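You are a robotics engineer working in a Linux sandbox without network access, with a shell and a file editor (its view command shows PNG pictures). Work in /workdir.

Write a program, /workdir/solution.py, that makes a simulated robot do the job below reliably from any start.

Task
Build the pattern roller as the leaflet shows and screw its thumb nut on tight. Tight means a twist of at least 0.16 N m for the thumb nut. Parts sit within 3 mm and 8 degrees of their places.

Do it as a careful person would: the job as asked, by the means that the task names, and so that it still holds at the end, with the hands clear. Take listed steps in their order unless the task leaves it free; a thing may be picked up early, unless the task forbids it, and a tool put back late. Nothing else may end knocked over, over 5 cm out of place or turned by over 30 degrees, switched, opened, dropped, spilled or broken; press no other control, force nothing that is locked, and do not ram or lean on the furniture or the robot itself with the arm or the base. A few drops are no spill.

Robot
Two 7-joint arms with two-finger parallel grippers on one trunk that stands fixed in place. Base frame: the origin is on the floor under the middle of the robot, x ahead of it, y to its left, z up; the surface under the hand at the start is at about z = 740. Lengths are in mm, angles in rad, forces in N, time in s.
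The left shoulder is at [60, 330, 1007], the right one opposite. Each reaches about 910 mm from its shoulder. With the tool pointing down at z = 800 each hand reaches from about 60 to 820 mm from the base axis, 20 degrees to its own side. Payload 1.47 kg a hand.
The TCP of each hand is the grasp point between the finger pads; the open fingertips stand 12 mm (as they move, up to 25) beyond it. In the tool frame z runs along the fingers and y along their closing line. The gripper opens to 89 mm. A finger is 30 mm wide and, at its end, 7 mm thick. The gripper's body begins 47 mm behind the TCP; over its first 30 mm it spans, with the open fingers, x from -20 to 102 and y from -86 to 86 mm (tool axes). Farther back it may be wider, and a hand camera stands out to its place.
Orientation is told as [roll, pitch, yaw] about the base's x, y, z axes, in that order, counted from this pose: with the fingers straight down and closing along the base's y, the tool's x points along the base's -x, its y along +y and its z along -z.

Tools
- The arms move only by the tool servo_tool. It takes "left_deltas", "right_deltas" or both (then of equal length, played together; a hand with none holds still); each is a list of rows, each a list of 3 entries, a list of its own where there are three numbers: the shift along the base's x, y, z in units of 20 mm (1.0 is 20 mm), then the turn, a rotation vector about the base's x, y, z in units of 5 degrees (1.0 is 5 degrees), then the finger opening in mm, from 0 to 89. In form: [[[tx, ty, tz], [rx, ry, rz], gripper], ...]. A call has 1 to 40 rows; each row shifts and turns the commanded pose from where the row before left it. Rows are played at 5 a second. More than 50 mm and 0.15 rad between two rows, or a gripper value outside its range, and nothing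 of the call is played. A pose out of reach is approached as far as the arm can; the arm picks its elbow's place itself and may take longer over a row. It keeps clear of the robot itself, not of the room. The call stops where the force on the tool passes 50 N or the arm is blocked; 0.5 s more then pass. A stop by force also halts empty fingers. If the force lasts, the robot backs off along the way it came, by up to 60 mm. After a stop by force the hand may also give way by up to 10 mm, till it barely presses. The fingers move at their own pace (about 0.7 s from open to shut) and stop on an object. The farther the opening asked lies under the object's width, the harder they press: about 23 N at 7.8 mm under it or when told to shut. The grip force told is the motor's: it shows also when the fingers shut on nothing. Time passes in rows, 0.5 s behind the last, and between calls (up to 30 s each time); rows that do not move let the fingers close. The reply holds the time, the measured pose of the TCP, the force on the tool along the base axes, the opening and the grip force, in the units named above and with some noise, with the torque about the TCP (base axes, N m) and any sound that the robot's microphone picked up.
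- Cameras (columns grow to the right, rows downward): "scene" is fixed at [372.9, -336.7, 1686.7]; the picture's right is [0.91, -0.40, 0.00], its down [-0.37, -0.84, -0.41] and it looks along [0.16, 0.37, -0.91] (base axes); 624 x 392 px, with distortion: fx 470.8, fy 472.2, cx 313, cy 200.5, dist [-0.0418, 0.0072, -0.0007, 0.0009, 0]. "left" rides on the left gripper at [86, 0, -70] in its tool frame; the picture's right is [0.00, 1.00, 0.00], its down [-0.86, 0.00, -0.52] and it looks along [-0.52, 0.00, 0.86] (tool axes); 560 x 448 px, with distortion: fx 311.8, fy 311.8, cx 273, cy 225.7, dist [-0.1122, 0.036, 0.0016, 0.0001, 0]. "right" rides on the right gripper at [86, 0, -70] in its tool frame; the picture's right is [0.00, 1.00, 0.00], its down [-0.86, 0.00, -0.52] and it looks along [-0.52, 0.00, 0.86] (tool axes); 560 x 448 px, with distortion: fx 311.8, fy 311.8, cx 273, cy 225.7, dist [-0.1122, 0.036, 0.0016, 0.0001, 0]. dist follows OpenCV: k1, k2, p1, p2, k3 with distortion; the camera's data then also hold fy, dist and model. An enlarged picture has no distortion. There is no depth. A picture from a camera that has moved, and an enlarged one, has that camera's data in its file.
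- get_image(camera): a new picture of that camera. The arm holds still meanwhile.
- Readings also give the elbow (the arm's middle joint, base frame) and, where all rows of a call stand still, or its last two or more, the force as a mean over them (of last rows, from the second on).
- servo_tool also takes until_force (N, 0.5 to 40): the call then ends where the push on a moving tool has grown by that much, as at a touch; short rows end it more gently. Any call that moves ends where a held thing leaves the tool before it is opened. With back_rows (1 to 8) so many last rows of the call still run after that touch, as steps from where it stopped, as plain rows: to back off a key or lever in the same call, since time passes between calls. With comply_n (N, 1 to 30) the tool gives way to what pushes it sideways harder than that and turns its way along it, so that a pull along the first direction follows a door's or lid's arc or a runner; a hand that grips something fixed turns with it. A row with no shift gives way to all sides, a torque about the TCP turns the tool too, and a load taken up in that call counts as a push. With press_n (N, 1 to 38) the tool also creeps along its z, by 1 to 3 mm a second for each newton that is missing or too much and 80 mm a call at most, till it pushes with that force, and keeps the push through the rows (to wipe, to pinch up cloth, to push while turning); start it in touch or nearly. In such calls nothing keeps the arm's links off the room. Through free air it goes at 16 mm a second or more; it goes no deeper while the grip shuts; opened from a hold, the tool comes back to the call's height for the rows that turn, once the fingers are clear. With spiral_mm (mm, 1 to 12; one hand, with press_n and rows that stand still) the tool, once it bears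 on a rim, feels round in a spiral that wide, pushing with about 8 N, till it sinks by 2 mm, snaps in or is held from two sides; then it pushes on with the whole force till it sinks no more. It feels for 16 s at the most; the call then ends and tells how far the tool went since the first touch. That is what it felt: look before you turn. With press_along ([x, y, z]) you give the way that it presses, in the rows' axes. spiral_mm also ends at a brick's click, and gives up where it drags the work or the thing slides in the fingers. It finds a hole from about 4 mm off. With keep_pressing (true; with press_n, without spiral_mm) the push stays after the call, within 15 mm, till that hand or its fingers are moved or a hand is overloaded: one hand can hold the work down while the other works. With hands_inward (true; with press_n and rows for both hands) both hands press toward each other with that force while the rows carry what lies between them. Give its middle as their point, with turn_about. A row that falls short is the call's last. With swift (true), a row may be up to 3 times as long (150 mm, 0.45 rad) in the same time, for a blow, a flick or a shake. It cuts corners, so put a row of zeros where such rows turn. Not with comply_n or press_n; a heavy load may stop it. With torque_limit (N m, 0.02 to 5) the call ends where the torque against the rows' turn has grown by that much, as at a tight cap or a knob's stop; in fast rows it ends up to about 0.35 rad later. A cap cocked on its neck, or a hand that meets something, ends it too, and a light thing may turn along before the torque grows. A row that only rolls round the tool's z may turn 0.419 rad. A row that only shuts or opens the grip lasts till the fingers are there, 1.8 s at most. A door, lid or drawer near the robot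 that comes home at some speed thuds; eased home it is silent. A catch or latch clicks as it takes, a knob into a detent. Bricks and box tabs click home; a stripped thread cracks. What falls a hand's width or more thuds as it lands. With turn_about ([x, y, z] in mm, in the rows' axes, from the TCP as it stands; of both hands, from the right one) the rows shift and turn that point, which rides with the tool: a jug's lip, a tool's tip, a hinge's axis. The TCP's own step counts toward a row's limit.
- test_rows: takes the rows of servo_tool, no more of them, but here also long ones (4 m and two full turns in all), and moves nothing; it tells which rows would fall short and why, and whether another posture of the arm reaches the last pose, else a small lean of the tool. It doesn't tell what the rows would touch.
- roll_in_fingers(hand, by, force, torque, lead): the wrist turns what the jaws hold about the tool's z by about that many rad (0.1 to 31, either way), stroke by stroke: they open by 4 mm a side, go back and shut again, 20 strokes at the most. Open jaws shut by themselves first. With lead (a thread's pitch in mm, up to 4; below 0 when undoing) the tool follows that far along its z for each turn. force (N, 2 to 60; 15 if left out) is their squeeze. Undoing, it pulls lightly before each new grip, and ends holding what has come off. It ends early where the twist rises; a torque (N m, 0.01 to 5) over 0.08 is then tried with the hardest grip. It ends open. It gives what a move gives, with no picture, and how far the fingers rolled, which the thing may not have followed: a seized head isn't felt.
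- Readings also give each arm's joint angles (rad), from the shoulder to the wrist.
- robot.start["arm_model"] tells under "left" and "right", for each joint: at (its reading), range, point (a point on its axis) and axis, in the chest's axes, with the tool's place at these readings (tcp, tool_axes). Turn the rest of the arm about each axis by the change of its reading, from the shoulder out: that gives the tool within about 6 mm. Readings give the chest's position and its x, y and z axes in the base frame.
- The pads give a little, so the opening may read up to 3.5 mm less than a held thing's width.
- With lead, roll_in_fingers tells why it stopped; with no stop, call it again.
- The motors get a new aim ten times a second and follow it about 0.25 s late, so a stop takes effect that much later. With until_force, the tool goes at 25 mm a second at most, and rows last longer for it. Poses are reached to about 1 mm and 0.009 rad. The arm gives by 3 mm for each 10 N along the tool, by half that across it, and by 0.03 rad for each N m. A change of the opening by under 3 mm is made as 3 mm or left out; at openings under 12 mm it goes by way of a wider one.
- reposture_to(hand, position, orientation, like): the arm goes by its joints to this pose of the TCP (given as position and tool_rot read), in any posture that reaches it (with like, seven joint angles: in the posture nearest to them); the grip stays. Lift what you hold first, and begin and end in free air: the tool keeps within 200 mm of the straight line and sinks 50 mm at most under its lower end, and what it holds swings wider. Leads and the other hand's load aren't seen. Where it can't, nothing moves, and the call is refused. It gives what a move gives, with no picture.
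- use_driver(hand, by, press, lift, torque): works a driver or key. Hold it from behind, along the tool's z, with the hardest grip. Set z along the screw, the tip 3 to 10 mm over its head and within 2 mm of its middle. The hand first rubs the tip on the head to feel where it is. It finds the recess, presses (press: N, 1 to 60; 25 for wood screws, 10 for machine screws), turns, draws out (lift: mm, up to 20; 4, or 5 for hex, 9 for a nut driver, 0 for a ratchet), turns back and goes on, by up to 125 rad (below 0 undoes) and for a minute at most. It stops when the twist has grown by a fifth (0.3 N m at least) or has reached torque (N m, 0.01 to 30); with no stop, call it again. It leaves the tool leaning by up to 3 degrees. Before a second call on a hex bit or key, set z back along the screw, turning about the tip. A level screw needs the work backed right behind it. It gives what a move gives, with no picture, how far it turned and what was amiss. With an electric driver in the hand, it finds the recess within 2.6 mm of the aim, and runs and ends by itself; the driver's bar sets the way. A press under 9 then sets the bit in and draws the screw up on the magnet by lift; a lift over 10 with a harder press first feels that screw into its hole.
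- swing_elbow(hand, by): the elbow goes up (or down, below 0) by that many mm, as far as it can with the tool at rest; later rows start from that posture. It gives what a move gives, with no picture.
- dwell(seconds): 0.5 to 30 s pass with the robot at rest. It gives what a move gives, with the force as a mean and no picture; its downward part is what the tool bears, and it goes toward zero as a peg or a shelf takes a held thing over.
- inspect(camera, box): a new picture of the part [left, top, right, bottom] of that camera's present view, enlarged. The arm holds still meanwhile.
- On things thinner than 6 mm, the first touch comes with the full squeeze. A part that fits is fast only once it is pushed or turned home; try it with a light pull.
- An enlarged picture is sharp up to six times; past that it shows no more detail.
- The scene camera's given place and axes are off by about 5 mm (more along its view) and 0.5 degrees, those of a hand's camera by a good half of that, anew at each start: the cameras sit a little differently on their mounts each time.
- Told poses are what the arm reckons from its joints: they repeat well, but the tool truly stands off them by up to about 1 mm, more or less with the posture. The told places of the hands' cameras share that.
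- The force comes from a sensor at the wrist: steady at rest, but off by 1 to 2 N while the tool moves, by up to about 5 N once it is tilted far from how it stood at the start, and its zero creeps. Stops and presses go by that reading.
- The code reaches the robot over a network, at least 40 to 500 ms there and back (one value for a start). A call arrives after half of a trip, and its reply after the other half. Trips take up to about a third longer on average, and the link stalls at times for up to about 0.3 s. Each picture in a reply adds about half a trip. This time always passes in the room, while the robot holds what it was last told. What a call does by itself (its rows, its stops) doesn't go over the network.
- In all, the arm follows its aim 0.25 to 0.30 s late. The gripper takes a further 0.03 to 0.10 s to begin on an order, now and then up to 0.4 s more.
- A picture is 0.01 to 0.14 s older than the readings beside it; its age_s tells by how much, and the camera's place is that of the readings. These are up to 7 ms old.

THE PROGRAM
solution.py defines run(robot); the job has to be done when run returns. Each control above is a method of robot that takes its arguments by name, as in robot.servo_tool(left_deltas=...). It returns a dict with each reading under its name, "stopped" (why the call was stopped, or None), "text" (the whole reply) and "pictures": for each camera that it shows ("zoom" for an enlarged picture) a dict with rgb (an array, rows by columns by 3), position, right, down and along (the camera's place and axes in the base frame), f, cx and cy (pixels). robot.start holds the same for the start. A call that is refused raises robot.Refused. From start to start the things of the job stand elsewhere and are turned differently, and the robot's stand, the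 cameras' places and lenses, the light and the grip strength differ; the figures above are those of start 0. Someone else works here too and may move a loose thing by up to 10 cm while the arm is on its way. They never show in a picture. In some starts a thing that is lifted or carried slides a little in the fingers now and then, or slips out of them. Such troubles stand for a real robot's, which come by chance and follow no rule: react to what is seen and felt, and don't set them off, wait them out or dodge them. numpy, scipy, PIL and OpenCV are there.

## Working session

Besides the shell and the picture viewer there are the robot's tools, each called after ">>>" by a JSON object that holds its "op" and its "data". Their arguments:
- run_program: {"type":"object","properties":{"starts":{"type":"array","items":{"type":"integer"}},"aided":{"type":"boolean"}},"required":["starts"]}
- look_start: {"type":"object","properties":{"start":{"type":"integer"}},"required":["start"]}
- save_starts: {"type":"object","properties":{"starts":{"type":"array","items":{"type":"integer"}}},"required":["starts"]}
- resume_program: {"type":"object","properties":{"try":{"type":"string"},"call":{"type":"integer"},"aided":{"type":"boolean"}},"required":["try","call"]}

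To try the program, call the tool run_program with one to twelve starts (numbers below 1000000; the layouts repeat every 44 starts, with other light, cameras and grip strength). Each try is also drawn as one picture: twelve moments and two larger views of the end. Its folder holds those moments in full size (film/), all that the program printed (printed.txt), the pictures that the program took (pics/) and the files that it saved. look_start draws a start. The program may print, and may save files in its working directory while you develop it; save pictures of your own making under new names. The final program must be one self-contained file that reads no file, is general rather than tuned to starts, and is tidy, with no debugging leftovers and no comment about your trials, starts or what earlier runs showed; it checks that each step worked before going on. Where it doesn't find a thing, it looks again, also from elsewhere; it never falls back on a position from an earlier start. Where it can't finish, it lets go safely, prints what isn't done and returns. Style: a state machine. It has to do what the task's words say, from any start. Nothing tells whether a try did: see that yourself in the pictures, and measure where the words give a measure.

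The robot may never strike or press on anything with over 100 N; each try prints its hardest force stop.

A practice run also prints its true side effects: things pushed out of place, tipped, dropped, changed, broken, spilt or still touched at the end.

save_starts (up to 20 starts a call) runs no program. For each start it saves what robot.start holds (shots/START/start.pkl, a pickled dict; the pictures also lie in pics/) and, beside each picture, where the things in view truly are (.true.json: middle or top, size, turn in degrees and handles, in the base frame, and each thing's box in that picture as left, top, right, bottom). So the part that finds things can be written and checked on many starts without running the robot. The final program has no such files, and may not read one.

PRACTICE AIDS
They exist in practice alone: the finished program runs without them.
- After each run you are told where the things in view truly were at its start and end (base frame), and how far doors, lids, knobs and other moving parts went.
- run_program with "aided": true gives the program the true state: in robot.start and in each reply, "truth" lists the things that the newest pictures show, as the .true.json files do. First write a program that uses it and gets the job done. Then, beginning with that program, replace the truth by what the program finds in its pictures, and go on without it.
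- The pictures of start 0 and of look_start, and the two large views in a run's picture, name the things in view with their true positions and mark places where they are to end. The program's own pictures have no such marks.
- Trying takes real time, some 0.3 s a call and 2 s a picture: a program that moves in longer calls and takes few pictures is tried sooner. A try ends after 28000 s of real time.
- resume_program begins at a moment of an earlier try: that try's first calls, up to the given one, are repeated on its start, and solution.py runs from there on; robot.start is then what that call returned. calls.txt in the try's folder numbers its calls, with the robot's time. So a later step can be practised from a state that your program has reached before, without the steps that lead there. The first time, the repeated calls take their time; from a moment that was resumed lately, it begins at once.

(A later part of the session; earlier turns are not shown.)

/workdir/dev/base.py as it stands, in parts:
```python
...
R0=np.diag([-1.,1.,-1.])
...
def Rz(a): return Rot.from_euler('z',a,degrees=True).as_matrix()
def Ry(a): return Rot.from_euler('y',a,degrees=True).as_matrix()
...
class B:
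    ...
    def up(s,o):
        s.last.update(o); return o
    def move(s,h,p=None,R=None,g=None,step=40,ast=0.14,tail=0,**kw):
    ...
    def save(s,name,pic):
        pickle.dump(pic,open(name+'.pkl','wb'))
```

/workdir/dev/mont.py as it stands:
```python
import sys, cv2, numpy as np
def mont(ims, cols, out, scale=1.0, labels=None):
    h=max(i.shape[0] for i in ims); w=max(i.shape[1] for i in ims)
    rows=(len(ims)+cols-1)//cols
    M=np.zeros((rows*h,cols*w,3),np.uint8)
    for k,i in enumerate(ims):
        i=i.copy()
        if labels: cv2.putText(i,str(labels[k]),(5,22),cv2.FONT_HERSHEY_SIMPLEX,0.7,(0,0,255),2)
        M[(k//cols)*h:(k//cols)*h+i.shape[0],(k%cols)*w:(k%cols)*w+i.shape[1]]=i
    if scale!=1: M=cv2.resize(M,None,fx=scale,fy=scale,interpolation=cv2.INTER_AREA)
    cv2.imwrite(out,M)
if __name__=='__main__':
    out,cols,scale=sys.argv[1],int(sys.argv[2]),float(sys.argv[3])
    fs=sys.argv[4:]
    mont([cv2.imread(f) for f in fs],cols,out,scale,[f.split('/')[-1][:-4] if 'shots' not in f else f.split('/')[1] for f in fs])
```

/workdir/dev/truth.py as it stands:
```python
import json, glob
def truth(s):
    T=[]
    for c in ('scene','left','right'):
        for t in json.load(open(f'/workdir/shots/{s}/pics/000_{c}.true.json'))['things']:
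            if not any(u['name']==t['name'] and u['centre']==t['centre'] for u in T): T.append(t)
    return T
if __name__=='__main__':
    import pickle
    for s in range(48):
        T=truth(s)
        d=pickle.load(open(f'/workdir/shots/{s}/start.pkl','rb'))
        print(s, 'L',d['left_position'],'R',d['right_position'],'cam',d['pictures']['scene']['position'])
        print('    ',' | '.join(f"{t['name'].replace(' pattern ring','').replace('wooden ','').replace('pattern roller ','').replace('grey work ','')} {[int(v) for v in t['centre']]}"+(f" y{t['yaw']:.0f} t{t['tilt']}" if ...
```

View /workdir/view/m1.png

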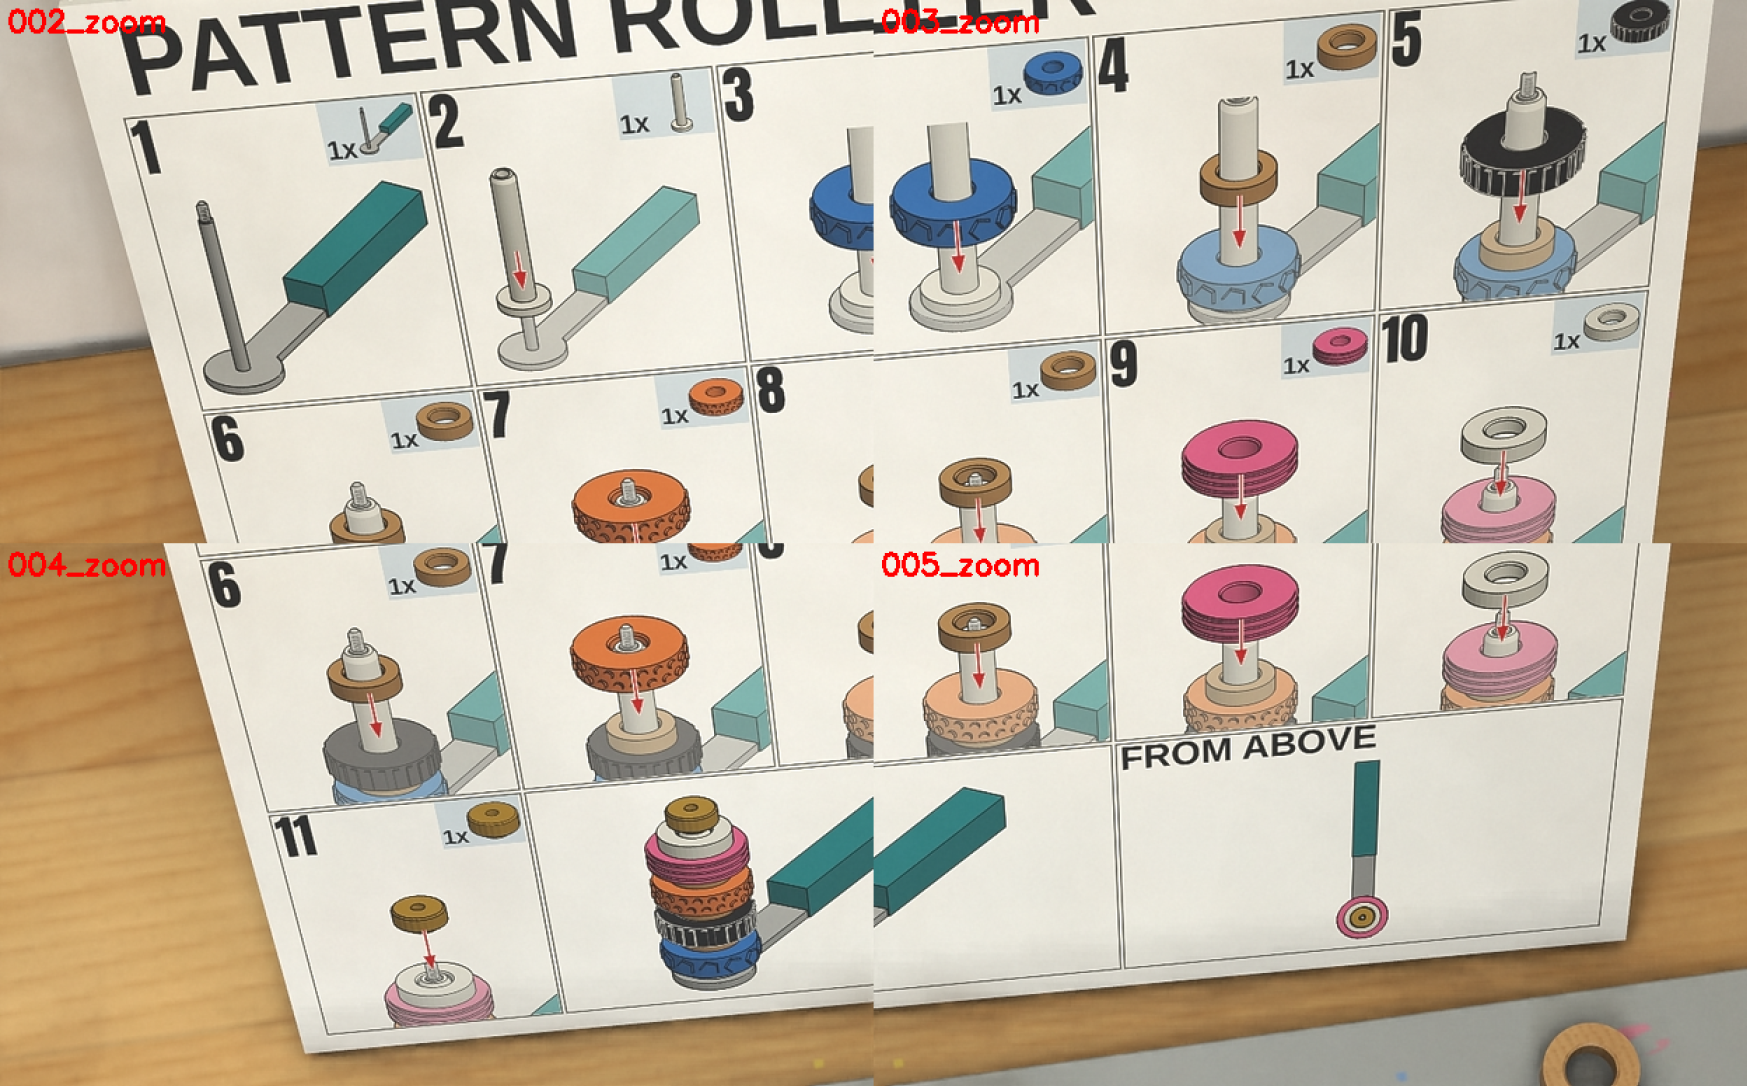

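View /workdir/view/m2.png

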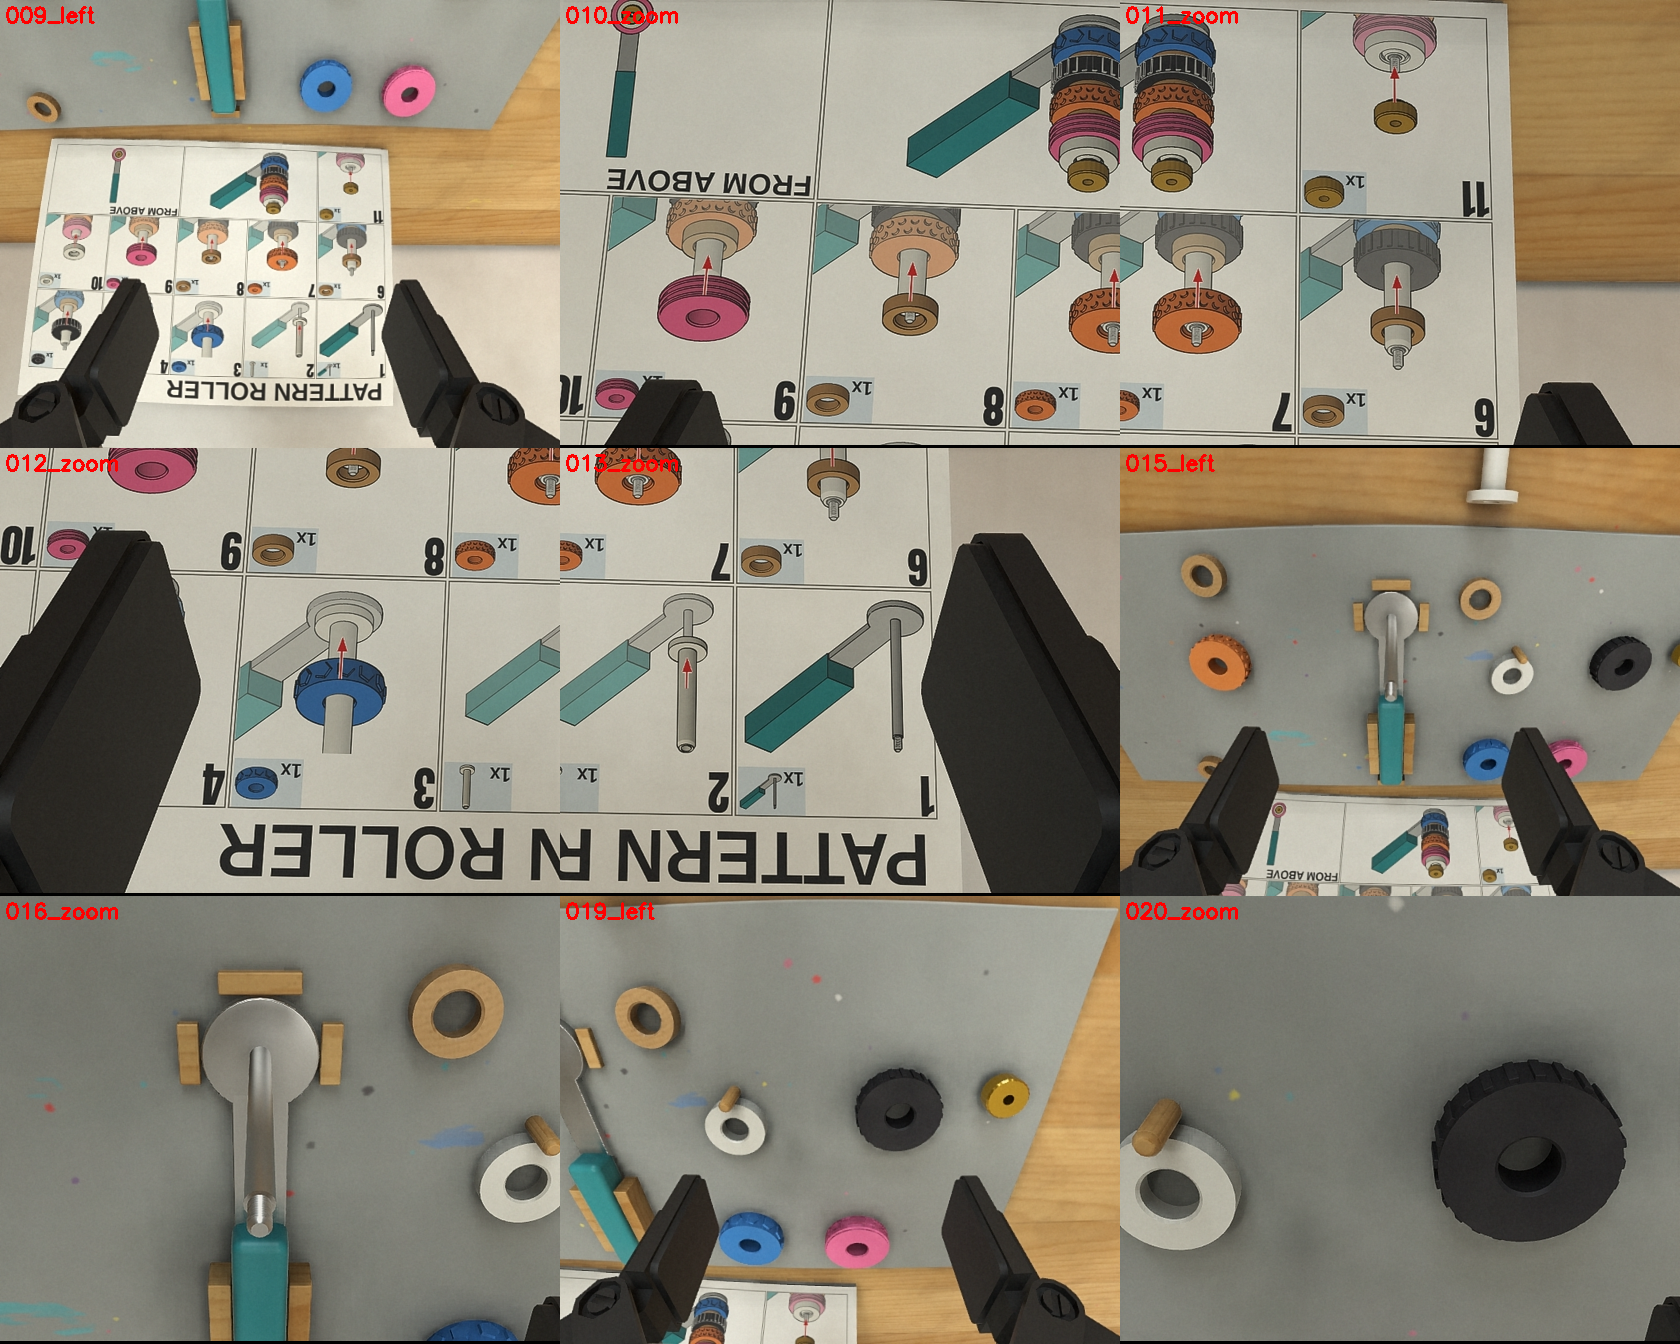

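```bash
cd /workdir && cat > dev/leaf.py <<'E'
import pickle, numpy as np, cv2, sys
sys.path.insert(0,'dev')
from truth import truth
from mont import mont
def proj(c,P):
    P=np.asarray(P,float); d=P-c['position']
    z=d@c['along']; x=d@c['right']/z; y=d@c['down']/z
    if 'dist' in c:
        k1,k2,p1,p2,k3=c['dist']; r2=x*x+y*y; k=1+k1*r2+k2*r2*r2+k3*r2**3
        x,y=x*k+2*p1*x*y+p2*(r2+2*x*x), y*k+p1*(r2+2*y*y)+2*p2*x*y
    return np.stack([c['f']*x+c['cx'],c.get('fy',c['f'])*y+c['cy']],-1)
if __name__=='__main__':
  ims=[]
  for s in range(44):
    d=pickle.load(open(f'shots/{s}/start.pkl','rb')); c=d['pictures']['scene']
    T=truth(s); b=[t for t in T if 'board' in t['name']]
    bx,by=b[0]['centre'][:2] if b else (655,0)
    u,v=np.meshgrid(np.linspace(280,-280,310),np.linspace(220,-220,240))
    P=np.stack([bx+262+v*0.66,by+u,873+v*0.75],-1)
    m=proj(c,P).astype(np.float32)
    ims.append(cv2.remap(c['rgb'][...,::-1],m[...,0],m[...,1],cv2.INTER_CUBIC))
  mont(ims,6,'view/m1.png',1,list(range(44)))
E
python3 dev/leaf.py
```

```text
(no output)
```

View /workdir/view/m1.png

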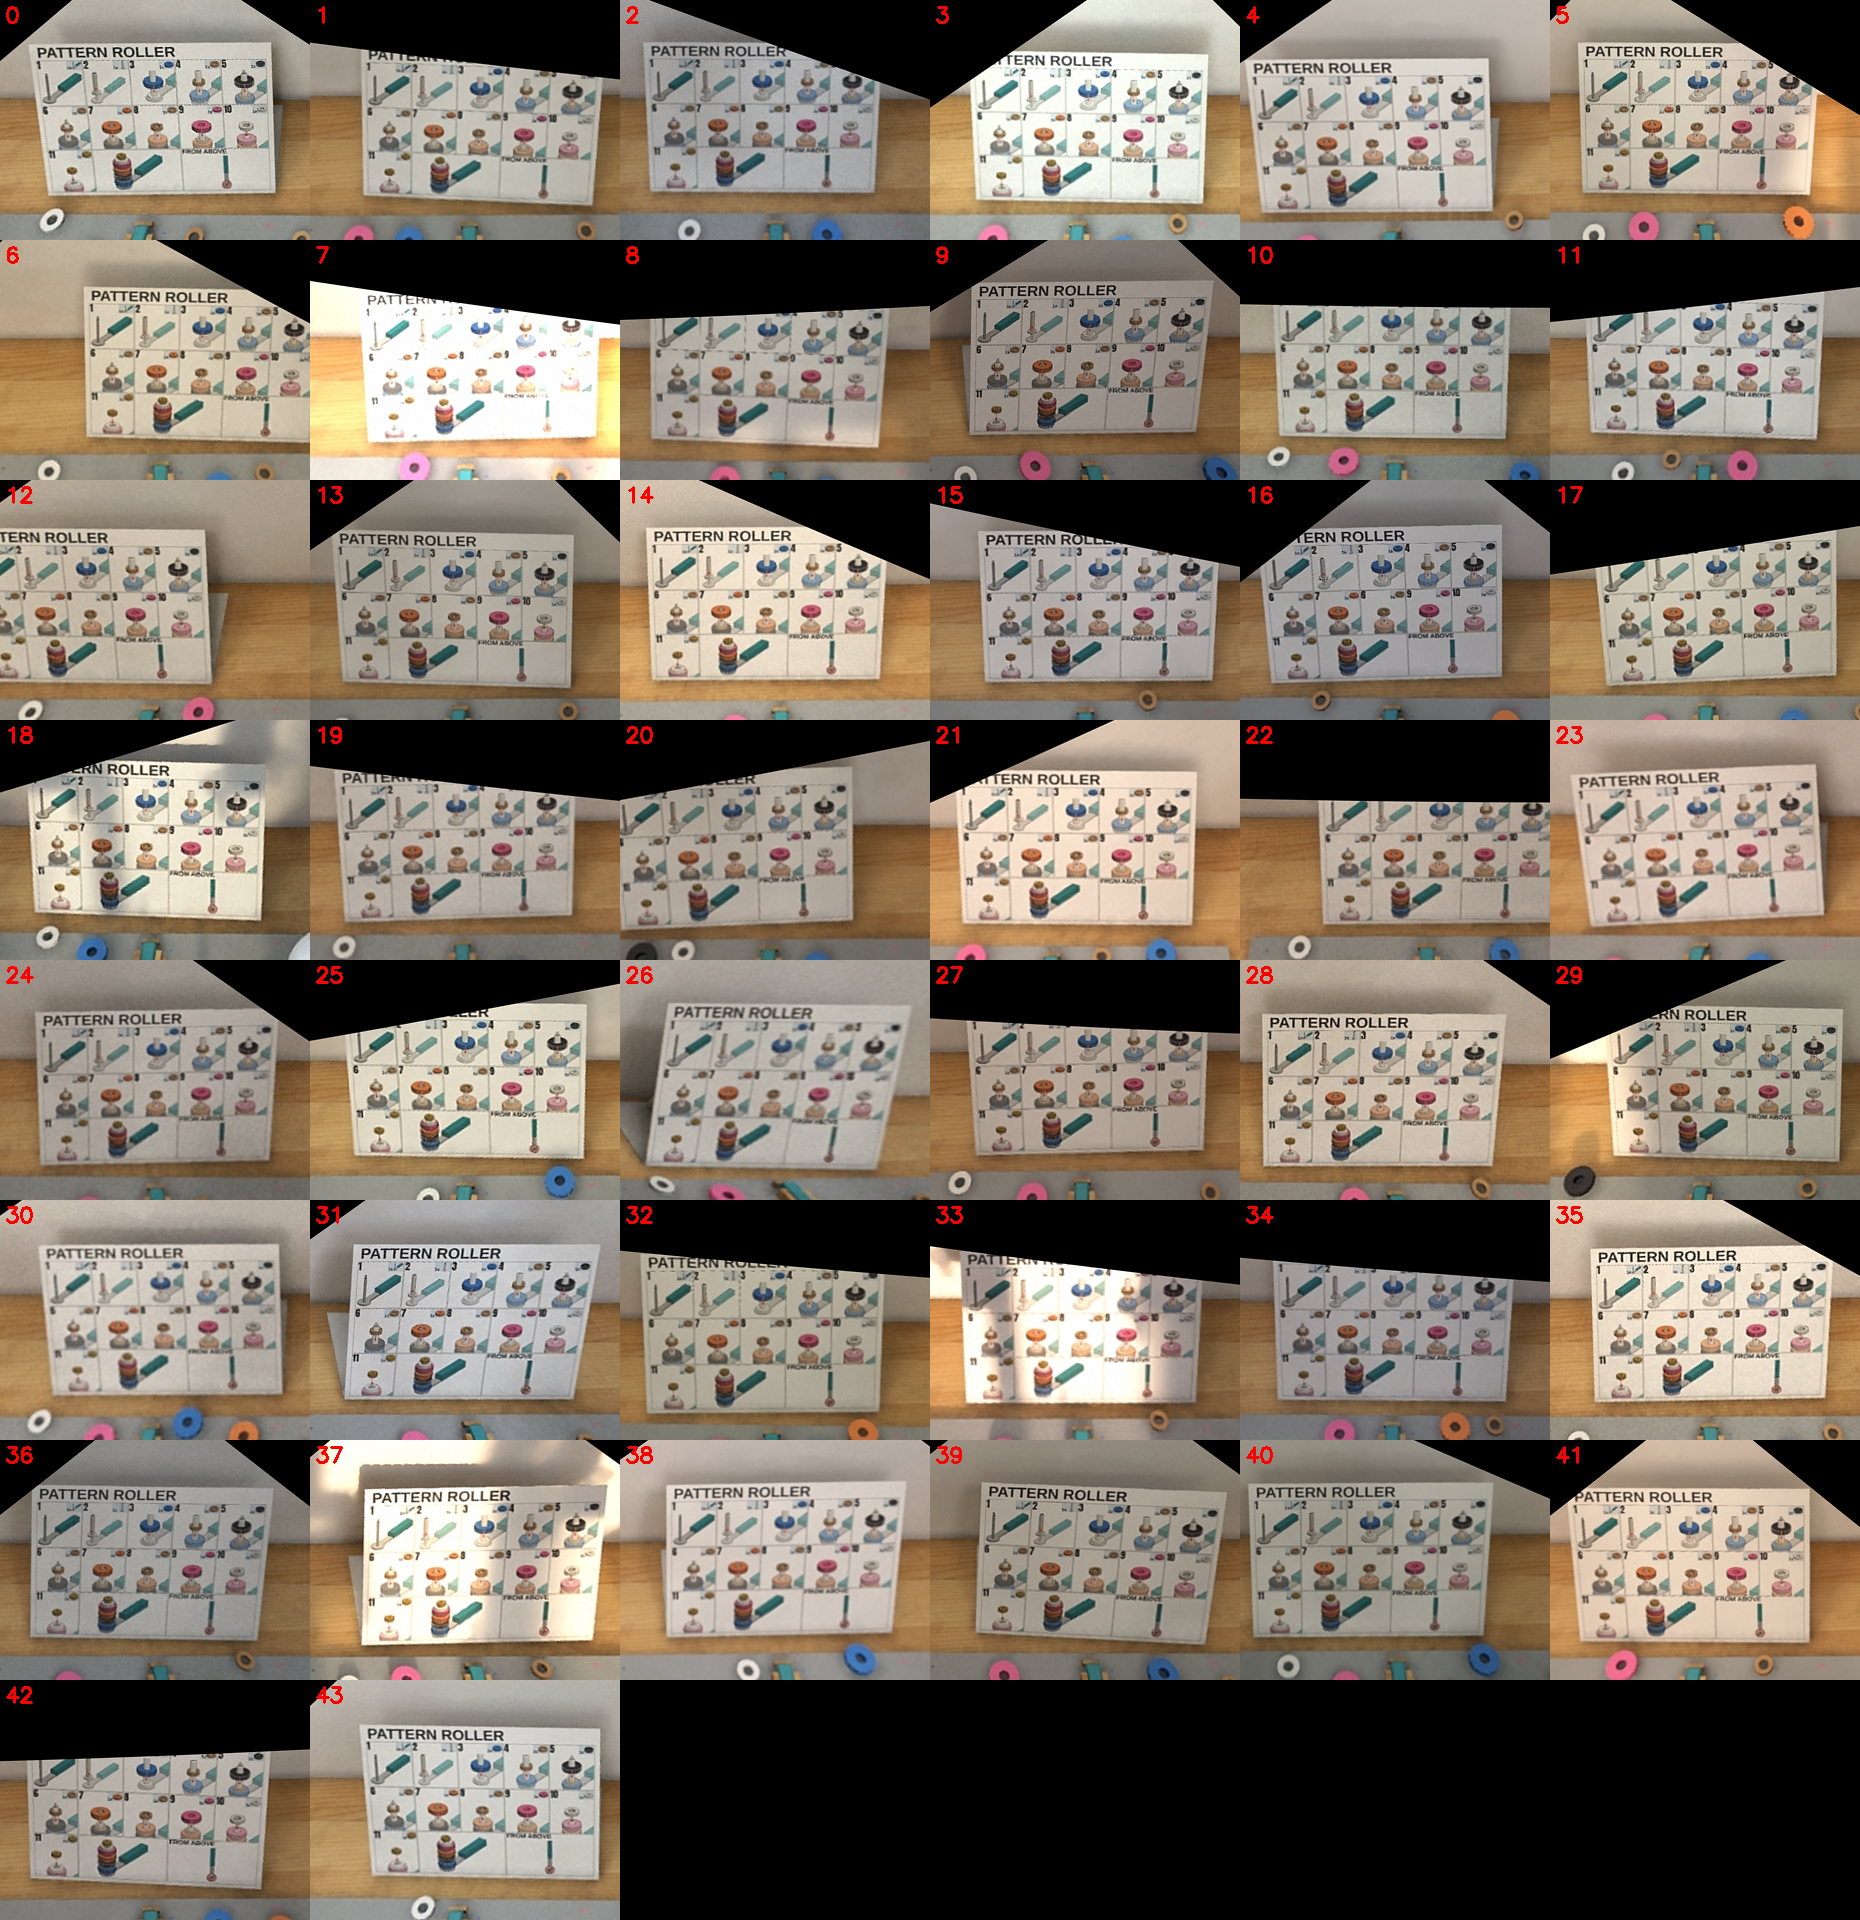

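```bash
cd /workdir && cat >> dev/base.py <<'E'
CAMP=np.array([86.,0,-70])
def proj(c,P):
    P=np.asarray(P,float); d=P-c['position']
    z=d@c['along']; x=d@c['right']/z; y=d@c['down']/z
    if 'dist' in c:
        k1,k2,p1,p2,k3=c['dist']; r2=x*x+y*y; k=1+k1*r2+k2*r2*r2+k3*r2**3
        x,y=x*k+2*p1*x*y+p2*(r2+2*x*x), y*k+p1*(r2+2*y*y)+2*p2*x*y
    return np.stack([c['f']*x+c['cx'],c.get('fy',c['f'])*y+c['cy']],-1)
def zoom(b,h,P,size):
    c=b.r.get_image(camera=h)['pictures'][h]
    u=proj(c,P); w=max(47,c['f']*size/2/((np.array(P)-c['position'])@c['along']))
    H,W=c['rgb'].shape[:2]
    box=[max(0,u[0]-w),max(0,u[1]-w*.8),min(W,u[0]+w),min(H,u[1]+w*.8)]
    return b.r.inspect(camera=h,box=[int(v) for v in box])['pictures']['zoom']
def things(robot,name): return [t for t in robot.start['truth'] if name in t['name']]
E
cat dev/base.py > solution.py; cat >> solution.py <<'E'
def run(robot):
    b=B(robot)
    print(robot.start['pictures']['left']['f'],robot.start['pictures']['right']['f'])
    nut=np.array(things(robot,'nut')[0]['centre']); core=np.array(things(robot,'core')[0]['centre']); fr=np.array(things(robot,'frame')[0]['centre'])
    ax=fr+[-81.5,0,58]
    b.move('right',[400,-400,1050],R0)
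    b.move('left',nut+[40,0,200],R0)
    b.move('left',nut+[40,0,70],R0); zoom(b,'left',nut,45)
    b.move('left',nut+[-20,0,50],R0); zoom(b,'left',nut,45)
    b.move('left',nut+[-20,0,200],R0)
    b.move('left',ax+[-30,0,40],R0); zoom(b,'left',ax,40)
    b.move('left',ax+[-40,0,-10],Ry(-25)@R0); zoom(b,'left',ax,40); zoom(b,'left',ax+[0,0,-80],120)
    b.move('left',ax+[-40,0,100],R0)
    b.move('left',core+[-30,0,150],R0)
    b.move('left',core+[40,0,90],R0); zoom(b,'left',core+[0,0,50],40)
    b.move('left',core+[-50,0,90],R0)
    b.move('left',core+[-50,0,10],Ry(-20)@R0); zoom(b,'left',core+[0,0,50],40); zoom(b,'left',core+[0,0,-45],50)
    b.move('left',core+[-50,0,200],R0)
    b.move('left',[480,150,950],R0)
    Rr=Rz(90)@Ry(-60)@R0
    b.move('right',[480,-80,1080],Rz(-20)@R0)
    print(robot.test_rows(right_deltas=[[[0,0,0],[0,0,18],89]])['text'])
    o=b.move('right',[480,-80,1100],Rr); print(o['text'])
    zoom(b,'right',[470,150,1020],320)
    b.move('left',[480,150,950],Rz(90)@R0,g=50,tail=3)
    zoom(b,'right',[470,150,1020],320)
E
```

```text
(no output)
```

>>> {"op": "run_program", "data": {"starts": [30], "aided": true}}

```text
start 30: the program ran to its end; ended at 40 s after 38 calls; force stops 0; side effects: none; picture: runs/006_start30/film.png
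truly, at the start (base frame, mm): roller core middle [528.0, 197.0, 799.0], turned -51.0 degrees; blue pattern ring middle [730.0, -113.0, 756.0], turned 94.0 degrees; wooden spacer middle [682.0, -317.0, 753.0], turned 88.0 degrees; black pattern ring middle [579.0, 128.0, 756.0], turned 95.0 degrees; wooden spacer middle [584.0, -131.0, 753.0], turned -127.0 degrees; orange pattern ring middle [706.0, -214.0, 756.0], turned 19.0 degrees; wooden spacer middle [466.0, 20.0, 753.0], turned -16.0 degrees; pink pattern ring middle [702.0, 36.0, 756.0], turned 2.0 degrees; end collar middle [734.0, 150.0, 753.0], turned -88.0 degrees; thumb nut middle [451.0, -40.0, 753.0], turned -82.0 degrees; grey work board middle [605.0, -50.0, 755.0], turned -90.0 degrees; pattern roller frame middle [617.0, -50.0, 807.0], turned -90.0 degrees
truly, at the end (base frame, mm): roller core middle [528.0, 197.0, 799.0], turned -51.0 degrees; blue pattern ring middle [730.0, -113.0, 756.0], turned 94.0 degrees; wooden spacer middle [682.0, -317.0, 753.0], turned 88.0 degrees; black pattern ring middle [579.0, 128.0, 756.0], turned 95.0 degrees; orange pattern ring middle [706.0, -214.0, 756.0], turned 19.0 degrees; pink pattern ring middle [702.0, 36.0, 756.0], turned 2.0 degrees; end collar middle [734.0, 150.0, 753.0], turned -88.0 degrees; thumb nut middle [451.0, -40.0, 753.0], turned -82.0 degrees; grey work board middle [605.0, -50.0, 755.0], turned -90.0 degrees; pattern roller frame middle [617.0, -50.0, 807.0], turned -90.0 degrees
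311.8 311.8
every row is in reach
t: 35.0
left_position: [479.6, 149.7, 950.5]
left_tool_rot: [0.004, 0.005, 0.002]
left_wrist_force: [-0.1, -0.1, 0.1]
left_ft_torque: [0.01, -0.01, 0.0]
left_finger_gap: 88.8
left_finger_force: 0.1
left_joint angles: [0.714, -0.021, -0.305, 2.112, -0.009, 1.056, -2.728]
left_elbow: [102.9, 313.1, 1300.9]
right_position: [477.9, -77.3, 1098.0]
right_tool_rot: [0.227, -0.911, 1.123]
right_wrist_force: [0.1, -0.3, -0.5]
right_ft_torque: [0.08, -0.01, 0.03]
right_finger_gap: 88.8
right_finger_force: 0.0
right_joint angles: [2.402, -2.018, -0.757, 2.176, -1.422, 1.548, -3.061]
right_elbow: [292.0, -493.0, 915.1]
right hand out of reach, approached as far as the arm can: row 14 (row 14: joint 2, 7 at its end (1 is at the shoulder); short by 1.0 mm and 0.14 rad)
right joints allow a turn about the tool's z of: [6.283, 0.0]
chest position: [-0.0, -0.0, 1007.0]
chest axes: [[1.0, 0.0, 0.0], [0.0, 1.0, 0.0], [0.0, 0.0, 1.0]]
```

```bash
cd /workdir && P=runs/006_start30/pics; python3 dev/mont.py view/m1.png 4 0.85 $P/*_zoom.png $(ls $P/*_right.png | tail -2); ls $P/*_zoom.png
```

```text
runs/006_start30/pics/006_zoom.png
runs/006_start30/pics/009_zoom.png
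runs/006_start30/pics/014_zoom.png
runs/006_start30/pics/017_zoom.png
runs/006_start30/pics/019_zoom.png
runs/006_start30/pics/025_zoom.png
runs/006_start30/pics/030_zoom.png
runs/006_start30/pics/032_zoom.png
runs/006_start30/pics/041_zoom.png
runs/006_start30/pics/044_zoom.png
```

View /workdir/view/m1.png

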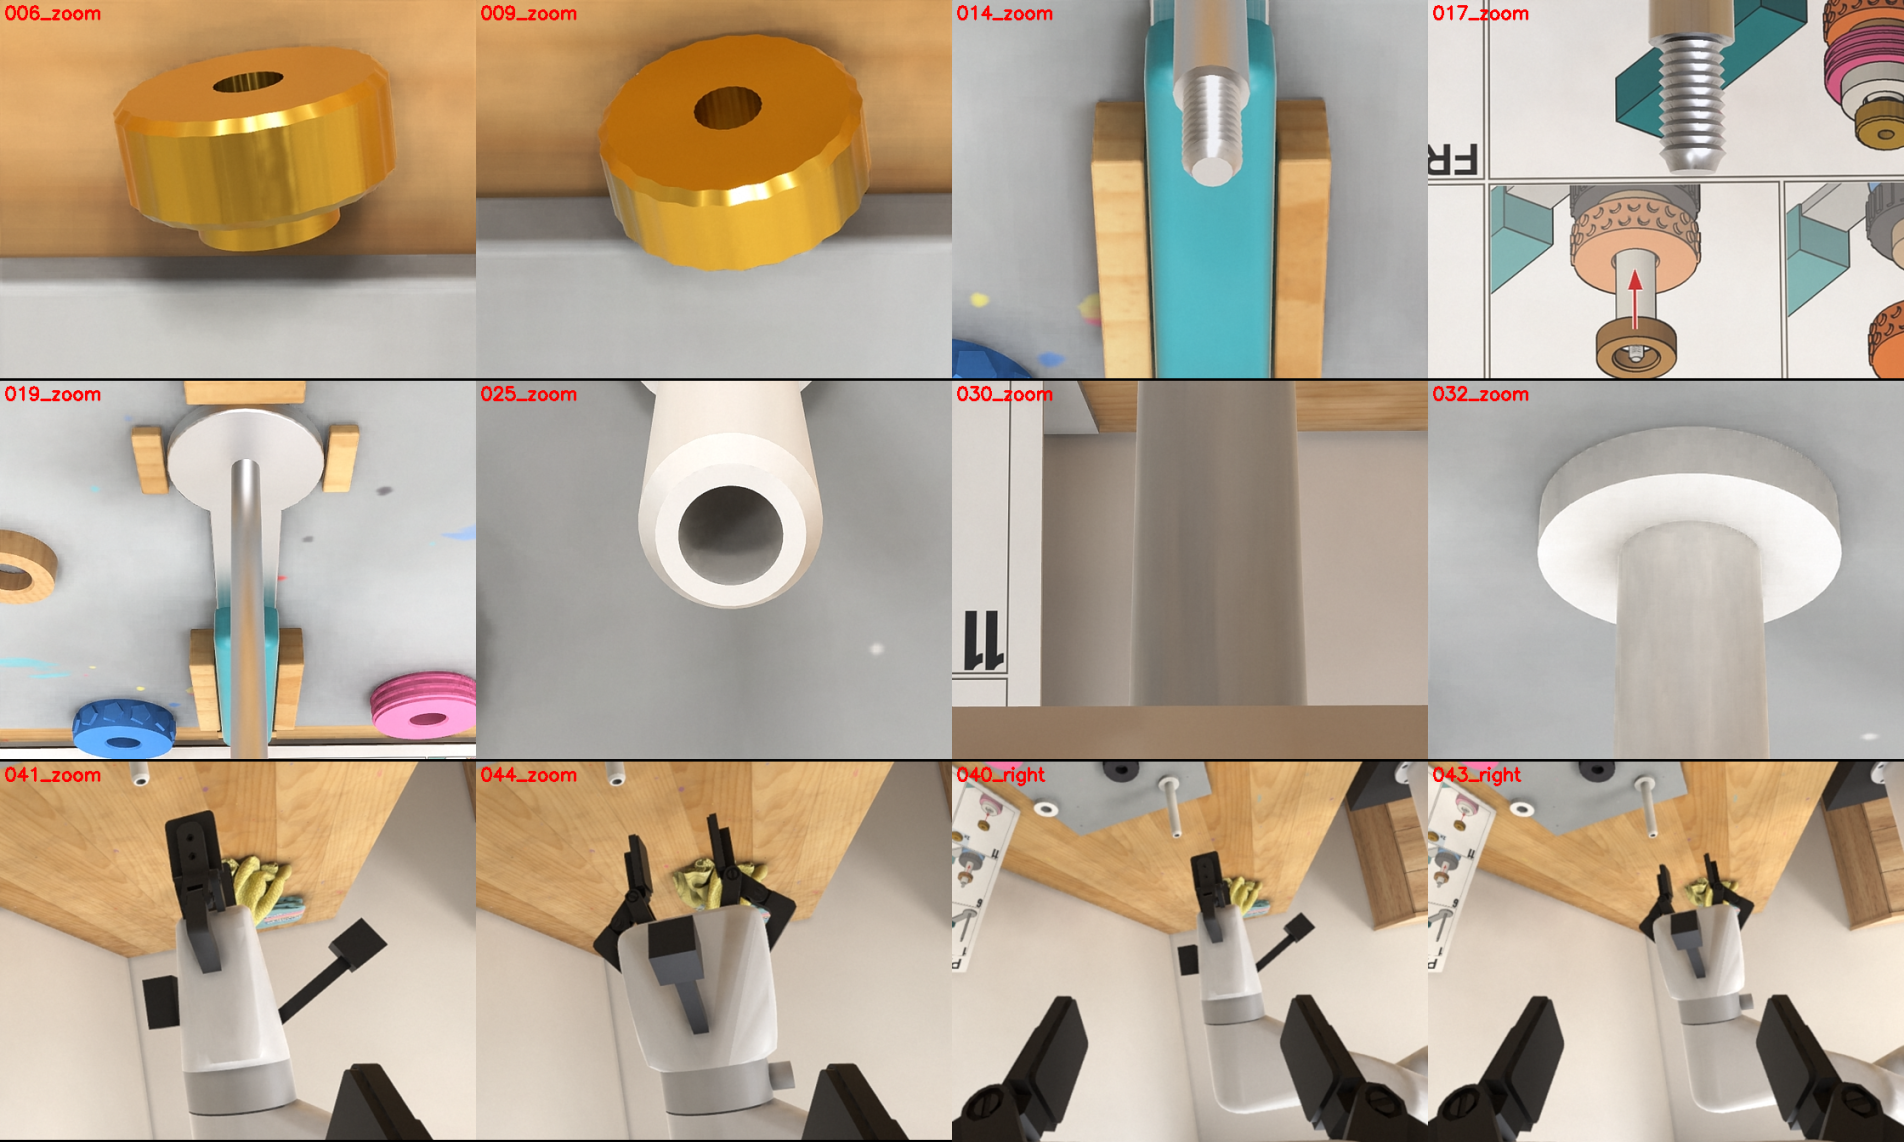

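```bash
cd /workdir && cat >> dev/base.py <<'E'
def spin(b,h,deg):
    n=int(np.ceil(abs(deg)/8))
    return b.up(b.r.servo_tool(**{h+'_deltas':[[[0,0,0],[0,0,deg/n/5],b.g[h]]]*n}))
def brief(o,h):
    extra=[l for l in o['text'].split('\n') if not any(l.startswith(k) for k in ('t:','left_','right_','chest')) and 'joints allow' not in l]
    print(round(o['t'],1),h,o[h+'_position'],o[h+'_tool_rot'],'F',o[h+'_wrist_force'],'T',o[h+'_ft_torque'],'gap',o[h+'_finger_gap'],o[h+'_finger_force'],o['stopped'],extra)
RF=Rz(180)@R0
E
cat dev/base.py > solution.py; cat >> solution.py <<'E'
def run(robot):
    b=B(robot)
    b.move('right',[400,-300,1000],R0)
    b.move('left',[400,250,950],R0)
    brief(spin(b,'left',180),'left'); brief(spin(b,'right',-180),'right')
    b.move('left',[350,250,790],RF)
    for g in (89,76,64,52,44,38,32,26,16,0):
        b.move('left',[350,250,772],RF,g=g,tail=3)
        o=b.move('left',[350,250,745],RF,step=1.5,until_force=3); brief(o,'left')
        o=b.up(robot.dwell(seconds=0.5)); brief(o,'left')
    b.move('left',[380,100,900],RF,g=64)
    b.move('right',[380,-180,900],RF)
    o=b.move('right',[380,-200,880],Rz(90)@Ry(-60)@Rz(180)@R0) ; brief(o,'right')
    o=b.move('right',[380,-180,900],Rz(-90)@R0) ; brief(o,'right')
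    o=b.move('right',[380,-150,960],Rz(-90)@Ry(80)@R0) ; brief(o,'right')
    o=b.move('right',[380,-150,900],Rz(-90)@Ry(100)@R0) ; brief(o,'right')
    for yaw,g in ((180,64),(90,64),(90,89),(90,30),(135,30)):
        o=b.move('left',[380,100,900],Rz(yaw)@R0,g=g,tail=3); brief(o,'left')
        b.save(f'g_{yaw}_{g}',(zoom(b,'right',[380,100,970],260),dict(b.last,pictures=None)))
        b.save(f'h_{yaw}_{g}',(zoom(b,'right',[380,100,910],100),dict(b.last,pictures=None)))
E
```

```text
(no output)
```

>>> {"op": "run_program", "data": {"starts": [0], "aided": true}}

```text
start 0: the program ran to its end; ended at 105 s after 66 calls; force stops 0; side effects: none; picture: runs/007_start0/film.png
truly, at the start (base frame, mm): roller core middle [505.0, 202.0, 799.0], turned 125.0 degrees; blue pattern ring middle [663.0, 82.0, 756.0], turned -128.0 degrees; wooden spacer middle [698.0, -278.0, 753.0], turned 145.0 degrees; black pattern ring middle [615.0, 167.0, 756.0], turned 144.0 degrees; wooden spacer middle [703.0, -92.0, 753.0], turned -81.0 degrees; orange pattern ring middle [575.0, -220.0, 756.0], turned -90.0 degrees; wooden spacer middle [498.0, -92.0, 753.0], turned 135.0 degrees; pink pattern ring middle [578.0, 75.0, 756.0], turned -174.0 degrees; end collar middle [731.0, 165.0, 753.0], turned -160.0 degrees; thumb nut middle [511.0, 105.0, 756.0], turned -82.0 degrees; grey work board middle [605.0, 0.0, 755.0], turned -90.0 degrees; pattern roller frame middle [617.0, 0.0, 807.0], turned -90.0 degrees
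truly, at the end (base frame, mm): roller core middle [505.0, 202.0, 799.0], turned 125.0 degrees; blue pattern ring middle [663.0, 82.0, 756.0], turned -128.0 degrees; wooden spacer middle [698.0, -278.0, 753.0], turned 145.0 degrees; black pattern ring middle [615.0, 167.0, 756.0], turned 144.0 degrees; wooden spacer middle [703.0, -92.0, 753.0], turned -81.0 degrees; orange pattern ring middle [575.0, -220.0, 756.0], turned -90.0 degrees; wooden spacer middle [498.0, -92.0, 753.0], turned 135.0 degrees; pink pattern ring middle [578.0, 75.0, 756.0], turned -174.0 degrees; end collar middle [731.0, 165.0, 753.0], turned -160.0 degrees; thumb nut middle [511.0, 105.0, 756.0], turned -82.0 degrees; grey work board middle [605.0, 0.0, 755.0], turned -90.0 degrees; pattern roller frame middle [617.0, 0.0, 807.0], turned -90.0 degrees
0.0] gap 25.7 0.1 None []
STOP stopped in row 7 (left hand): the force on the tool changed by as much as was asked; the commanded pose now lies on the row's line, as far along as the tool got
63.7 left [350.2, 249.7, 765.2] [0.0, 0.0, 3.142] F [0.0, 0.4, -0.1] T [-0.06, 0.0, 0.01] gap 15.5 0.0 stopped in row 7 (left hand): the force on the tool changed by as much as was asked; the commanded pose now lies on the row's line, as far along as the tool got ["stopped in row 7 (left hand): the force on the tool changed by as much as was asked; the commanded pose now lies on the row's line, as far along as the tool got"]
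65.0 left [350.2, 249.7, 765.2] [0.0, 0.0, 3.142] F [0.1, 0.3, 0.0] T [-0.06, 0.01, 0.0] gap 15.5 0.1 None []
STOP stopped in row 7 (left hand): the force on the tool changed by as much as was asked; the commanded pose now lies on the row's line, as far along as the tool got
68.8 left [350.4, 249.8, 764.6] [0.0, 0.0, 3.142] F [0.1, 0.3, -0.1] T [-0.04, 0.02, 0.0] gap 0.0 16.4 stopped in row 7 (left hand): the force on the tool changed by as much as was asked; the commanded pose now lies on the row's line, as far along as the tool got ["stopped in row 7 (left hand): the force on the tool changed by as much as was asked; the commanded pose now lies on the row's line, as far along as the tool got"]
70.3 left [350.5, 249.8, 764.7] [0.0, 0.0, 3.142] F [0.1, 0.4, -0.1] T [-0.06, 0.02, 0.0] gap 0.0 16.5 None []
78.5 right [380.2, -200.9, 880.9] [-0.003, 1.047, -1.576] F [0.7, -0.7, -0.8] T [0.18, 0.04, 0.07] gap 88.8 0.0 None []
80.9 right [380.3, -179.9, 899.7] [0.002, 0.0, -1.574] F [0.3, 0.1, -0.1] T [-0.02, 0.05, 0.0] gap 88.8 0.0 None []
83.8 right [380.5, -149.4, 958.9] [-0.014, 1.394, -1.578] F [0.8, -1.0, -2.1] T [0.34, 0.0, 0.06] gap 88.8 0.0 None []
85.2 right [379.0, -149.6, 900.5] [3.119, 1.389, 1.55] F [0.9, -0.7, -2.6] T [0.37, -0.04, 0.08] gap 88.8 0.0 None []
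86.8 left [380.5, 100.4, 900.3] [-0.004, -0.007, -3.138] F [0.2, 0.8, -0.2] T [-0.12, 0.04, 0.0] gap 64.4 0.0 None []
92.8 left [379.9, 99.1, 900.6] [0.002, 0.004, 1.567] F [-0.3, 0.6, -0.3] T [-0.1, -0.03, 0.0] gap 64.4 0.1 None []
96.1 left [380.3, 99.9, 900.5] [0.002, 0.004, 1.567] F [-0.1, 0.8, -0.2] T [-0.12, -0.02, -0.01] gap 88.8 0.1 None []
99.3 left [380.0, 100.9, 899.6] [-0.002, -0.005, 1.576] F [-0.2, 0.7, -0.1] T [-0.11, -0.03, -0.01] gap 29.7 0.0 None []
103.3 left [379.9, 99.1, 900.5] [0.002, -0.005, 2.355] F [-0.1, 0.8, -0.1] T [-0.12, -0.01, 0.0] gap 29.7 0.1 None []
```

```bash
cd /workdir && grep -v STOP runs/007_start0/printed.txt | cut -c1-125 | head -22; ls runs/007_start0; P=runs/007_start0/pics; python3 dev/mont.py view/m1.png 4 0.85 $(ls $P/*_zoom.png | head -8)
```

```text
8.8 left [400.1, 249.9, 949.9] [0.003, 0.0, -3.134] F [0.0, 0.0, 0.1] T [0.0, -0.01, 0.0] gap 88.8 0.1 None []
14.2 right [399.9, -300.7, 999.6] [-0.001, -0.001, 3.133] F [0.0, 0.2, -0.3] T [-0.02, 0.0, 0.0] gap 88.8 0.1 None []
21.5 left [349.8, 249.7, 752.0] [0.0, 0.0, 3.141] F [-0.1, 0.0, 0.3] T [0.0, -0.02, 0.01] gap 88.8 0.0 stopped in row 15 (lef
22.8 left [349.8, 249.8, 752.1] [0.0, 0.002, 3.141] F [-0.1, 0.0, 0.1] T [0.0, -0.01, 0.0] gap 88.8 0.1 None []
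27.5 left [349.7, 249.9, 756.8] [0.0, 0.0, 3.141] F [0.0, 0.2, 0.8] T [-0.04, 0.01, 0.0] gap 75.9 0.1 stopped in row 12 (left
28.8 left [349.7, 249.9, 756.8] [0.0, 0.002, 3.141] F [0.2, 0.1, 0.5] T [-0.03, 0.02, 0.02] gap 75.9 0.2 None []
33.2 left [350.0, 249.5, 760.1] [0.0, 0.0, 3.142] F [0.0, 0.0, -0.1] T [-0.01, 0.0, 0.01] gap 64.0 0.1 stopped in row 10 (lef
34.5 left [350.0, 249.5, 760.0] [0.0, 0.0, 3.142] F [-0.1, 0.1, -0.1] T [-0.01, -0.01, 0.01] gap 64.0 0.0 None []
38.6 left [350.2, 250.2, 762.6] [0.0, 0.0, 3.142] F [0.0, 0.1, -0.1] T [-0.02, 0.0, 0.01] gap 52.1 0.1 stopped in row 9 (left
39.9 left [350.2, 250.1, 762.6] [0.0, 0.0, 3.142] F [-0.1, 0.2, 0.0] T [-0.02, 0.0, 0.0] gap 52.1 0.1 None []
43.7 left [350.1, 250.0, 763.6] [0.0, 0.0, 3.142] F [0.1, 0.2, 0.0] T [-0.03, 0.03, 0.0] gap 43.9 0.0 stopped in row 8 (left 
45.0 left [350.1, 250.0, 763.6] [0.0, 0.0, 3.142] F [0.0, 0.2, 0.1] T [-0.03, 0.01, 0.0] gap 43.9 0.0 None []
48.7 left [350.3, 250.2, 764.4] [0.0, 0.0, 3.142] F [0.1, 0.1, -0.1] T [-0.02, 0.02, -0.01] gap 38.0 0.1 stopped in row 7 (le
50.0 left [350.3, 250.2, 764.5] [0.0, 0.0, 3.142] F [0.1, 0.1, -0.2] T [-0.01, 0.02, 0.0] gap 38.0 0.1 None []
53.6 left [350.0, 250.0, 764.7] [0.0, 0.0, 3.142] F [-0.1, 0.3, 0.3] T [-0.05, 0.01, 0.0] gap 32.0 0.0 stopped in row 7 (left
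54.9 left [350.0, 250.0, 764.7] [0.0, 0.0, 3.142] F [0.0, 0.2, 0.1] T [-0.03, 0.02, 0.0] gap 32.0 0.0 None []
58.5 left [350.1, 249.9, 765.0] [0.0, 0.0, 3.142] F [0.2, 0.1, 0.2] T [-0.03, 0.02, 0.0] gap 25.7 0.0 stopped in row 7 (left 
59.9 left [350.0, 249.9, 765.0] [0.0, 0.0, 3.142] F [0.1, 0.3, 0.1] T [-0.04, 0.02, 0.0] gap 25.7 0.1 None []
63.7 left [350.2, 249.7, 765.2] [0.0, 0.0, 3.142] F [0.0, 0.4, -0.1] T [-0.06, 0.0, 0.01] gap 15.5 0.0 stopped in row 7 (left
65.0 left [350.2, 249.7, 765.2] [0.0, 0.0, 3.142] F [0.1, 0.3, 0.0] T [-0.06, 0.01, 0.0] gap 15.5 0.1 None []
68.8 left [350.4, 249.8, 764.6] [0.0, 0.0, 3.142] F [0.1, 0.3, -0.1] T [-0.04, 0.02, 0.0] gap 0.0 16.4 stopped in row 7 (left
70.3 left [350.5, 249.8, 764.7] [0.0, 0.0, 3.142] F [0.1, 0.4, -0.1] T [-0.06, 0.02, 0.0] gap 0.0 16.5 None []
calls.txt
film
film.png
g_135_30.pkl
g_180_64.pkl
g_90_30.pkl
g_90_64.pkl
g_90_89.pkl
h_135_30.pkl
h_180_64.pkl
h_90_30.pkl
h_90_64.pkl
h_90_89.pkl
pics
printed.txt
solution.py
```

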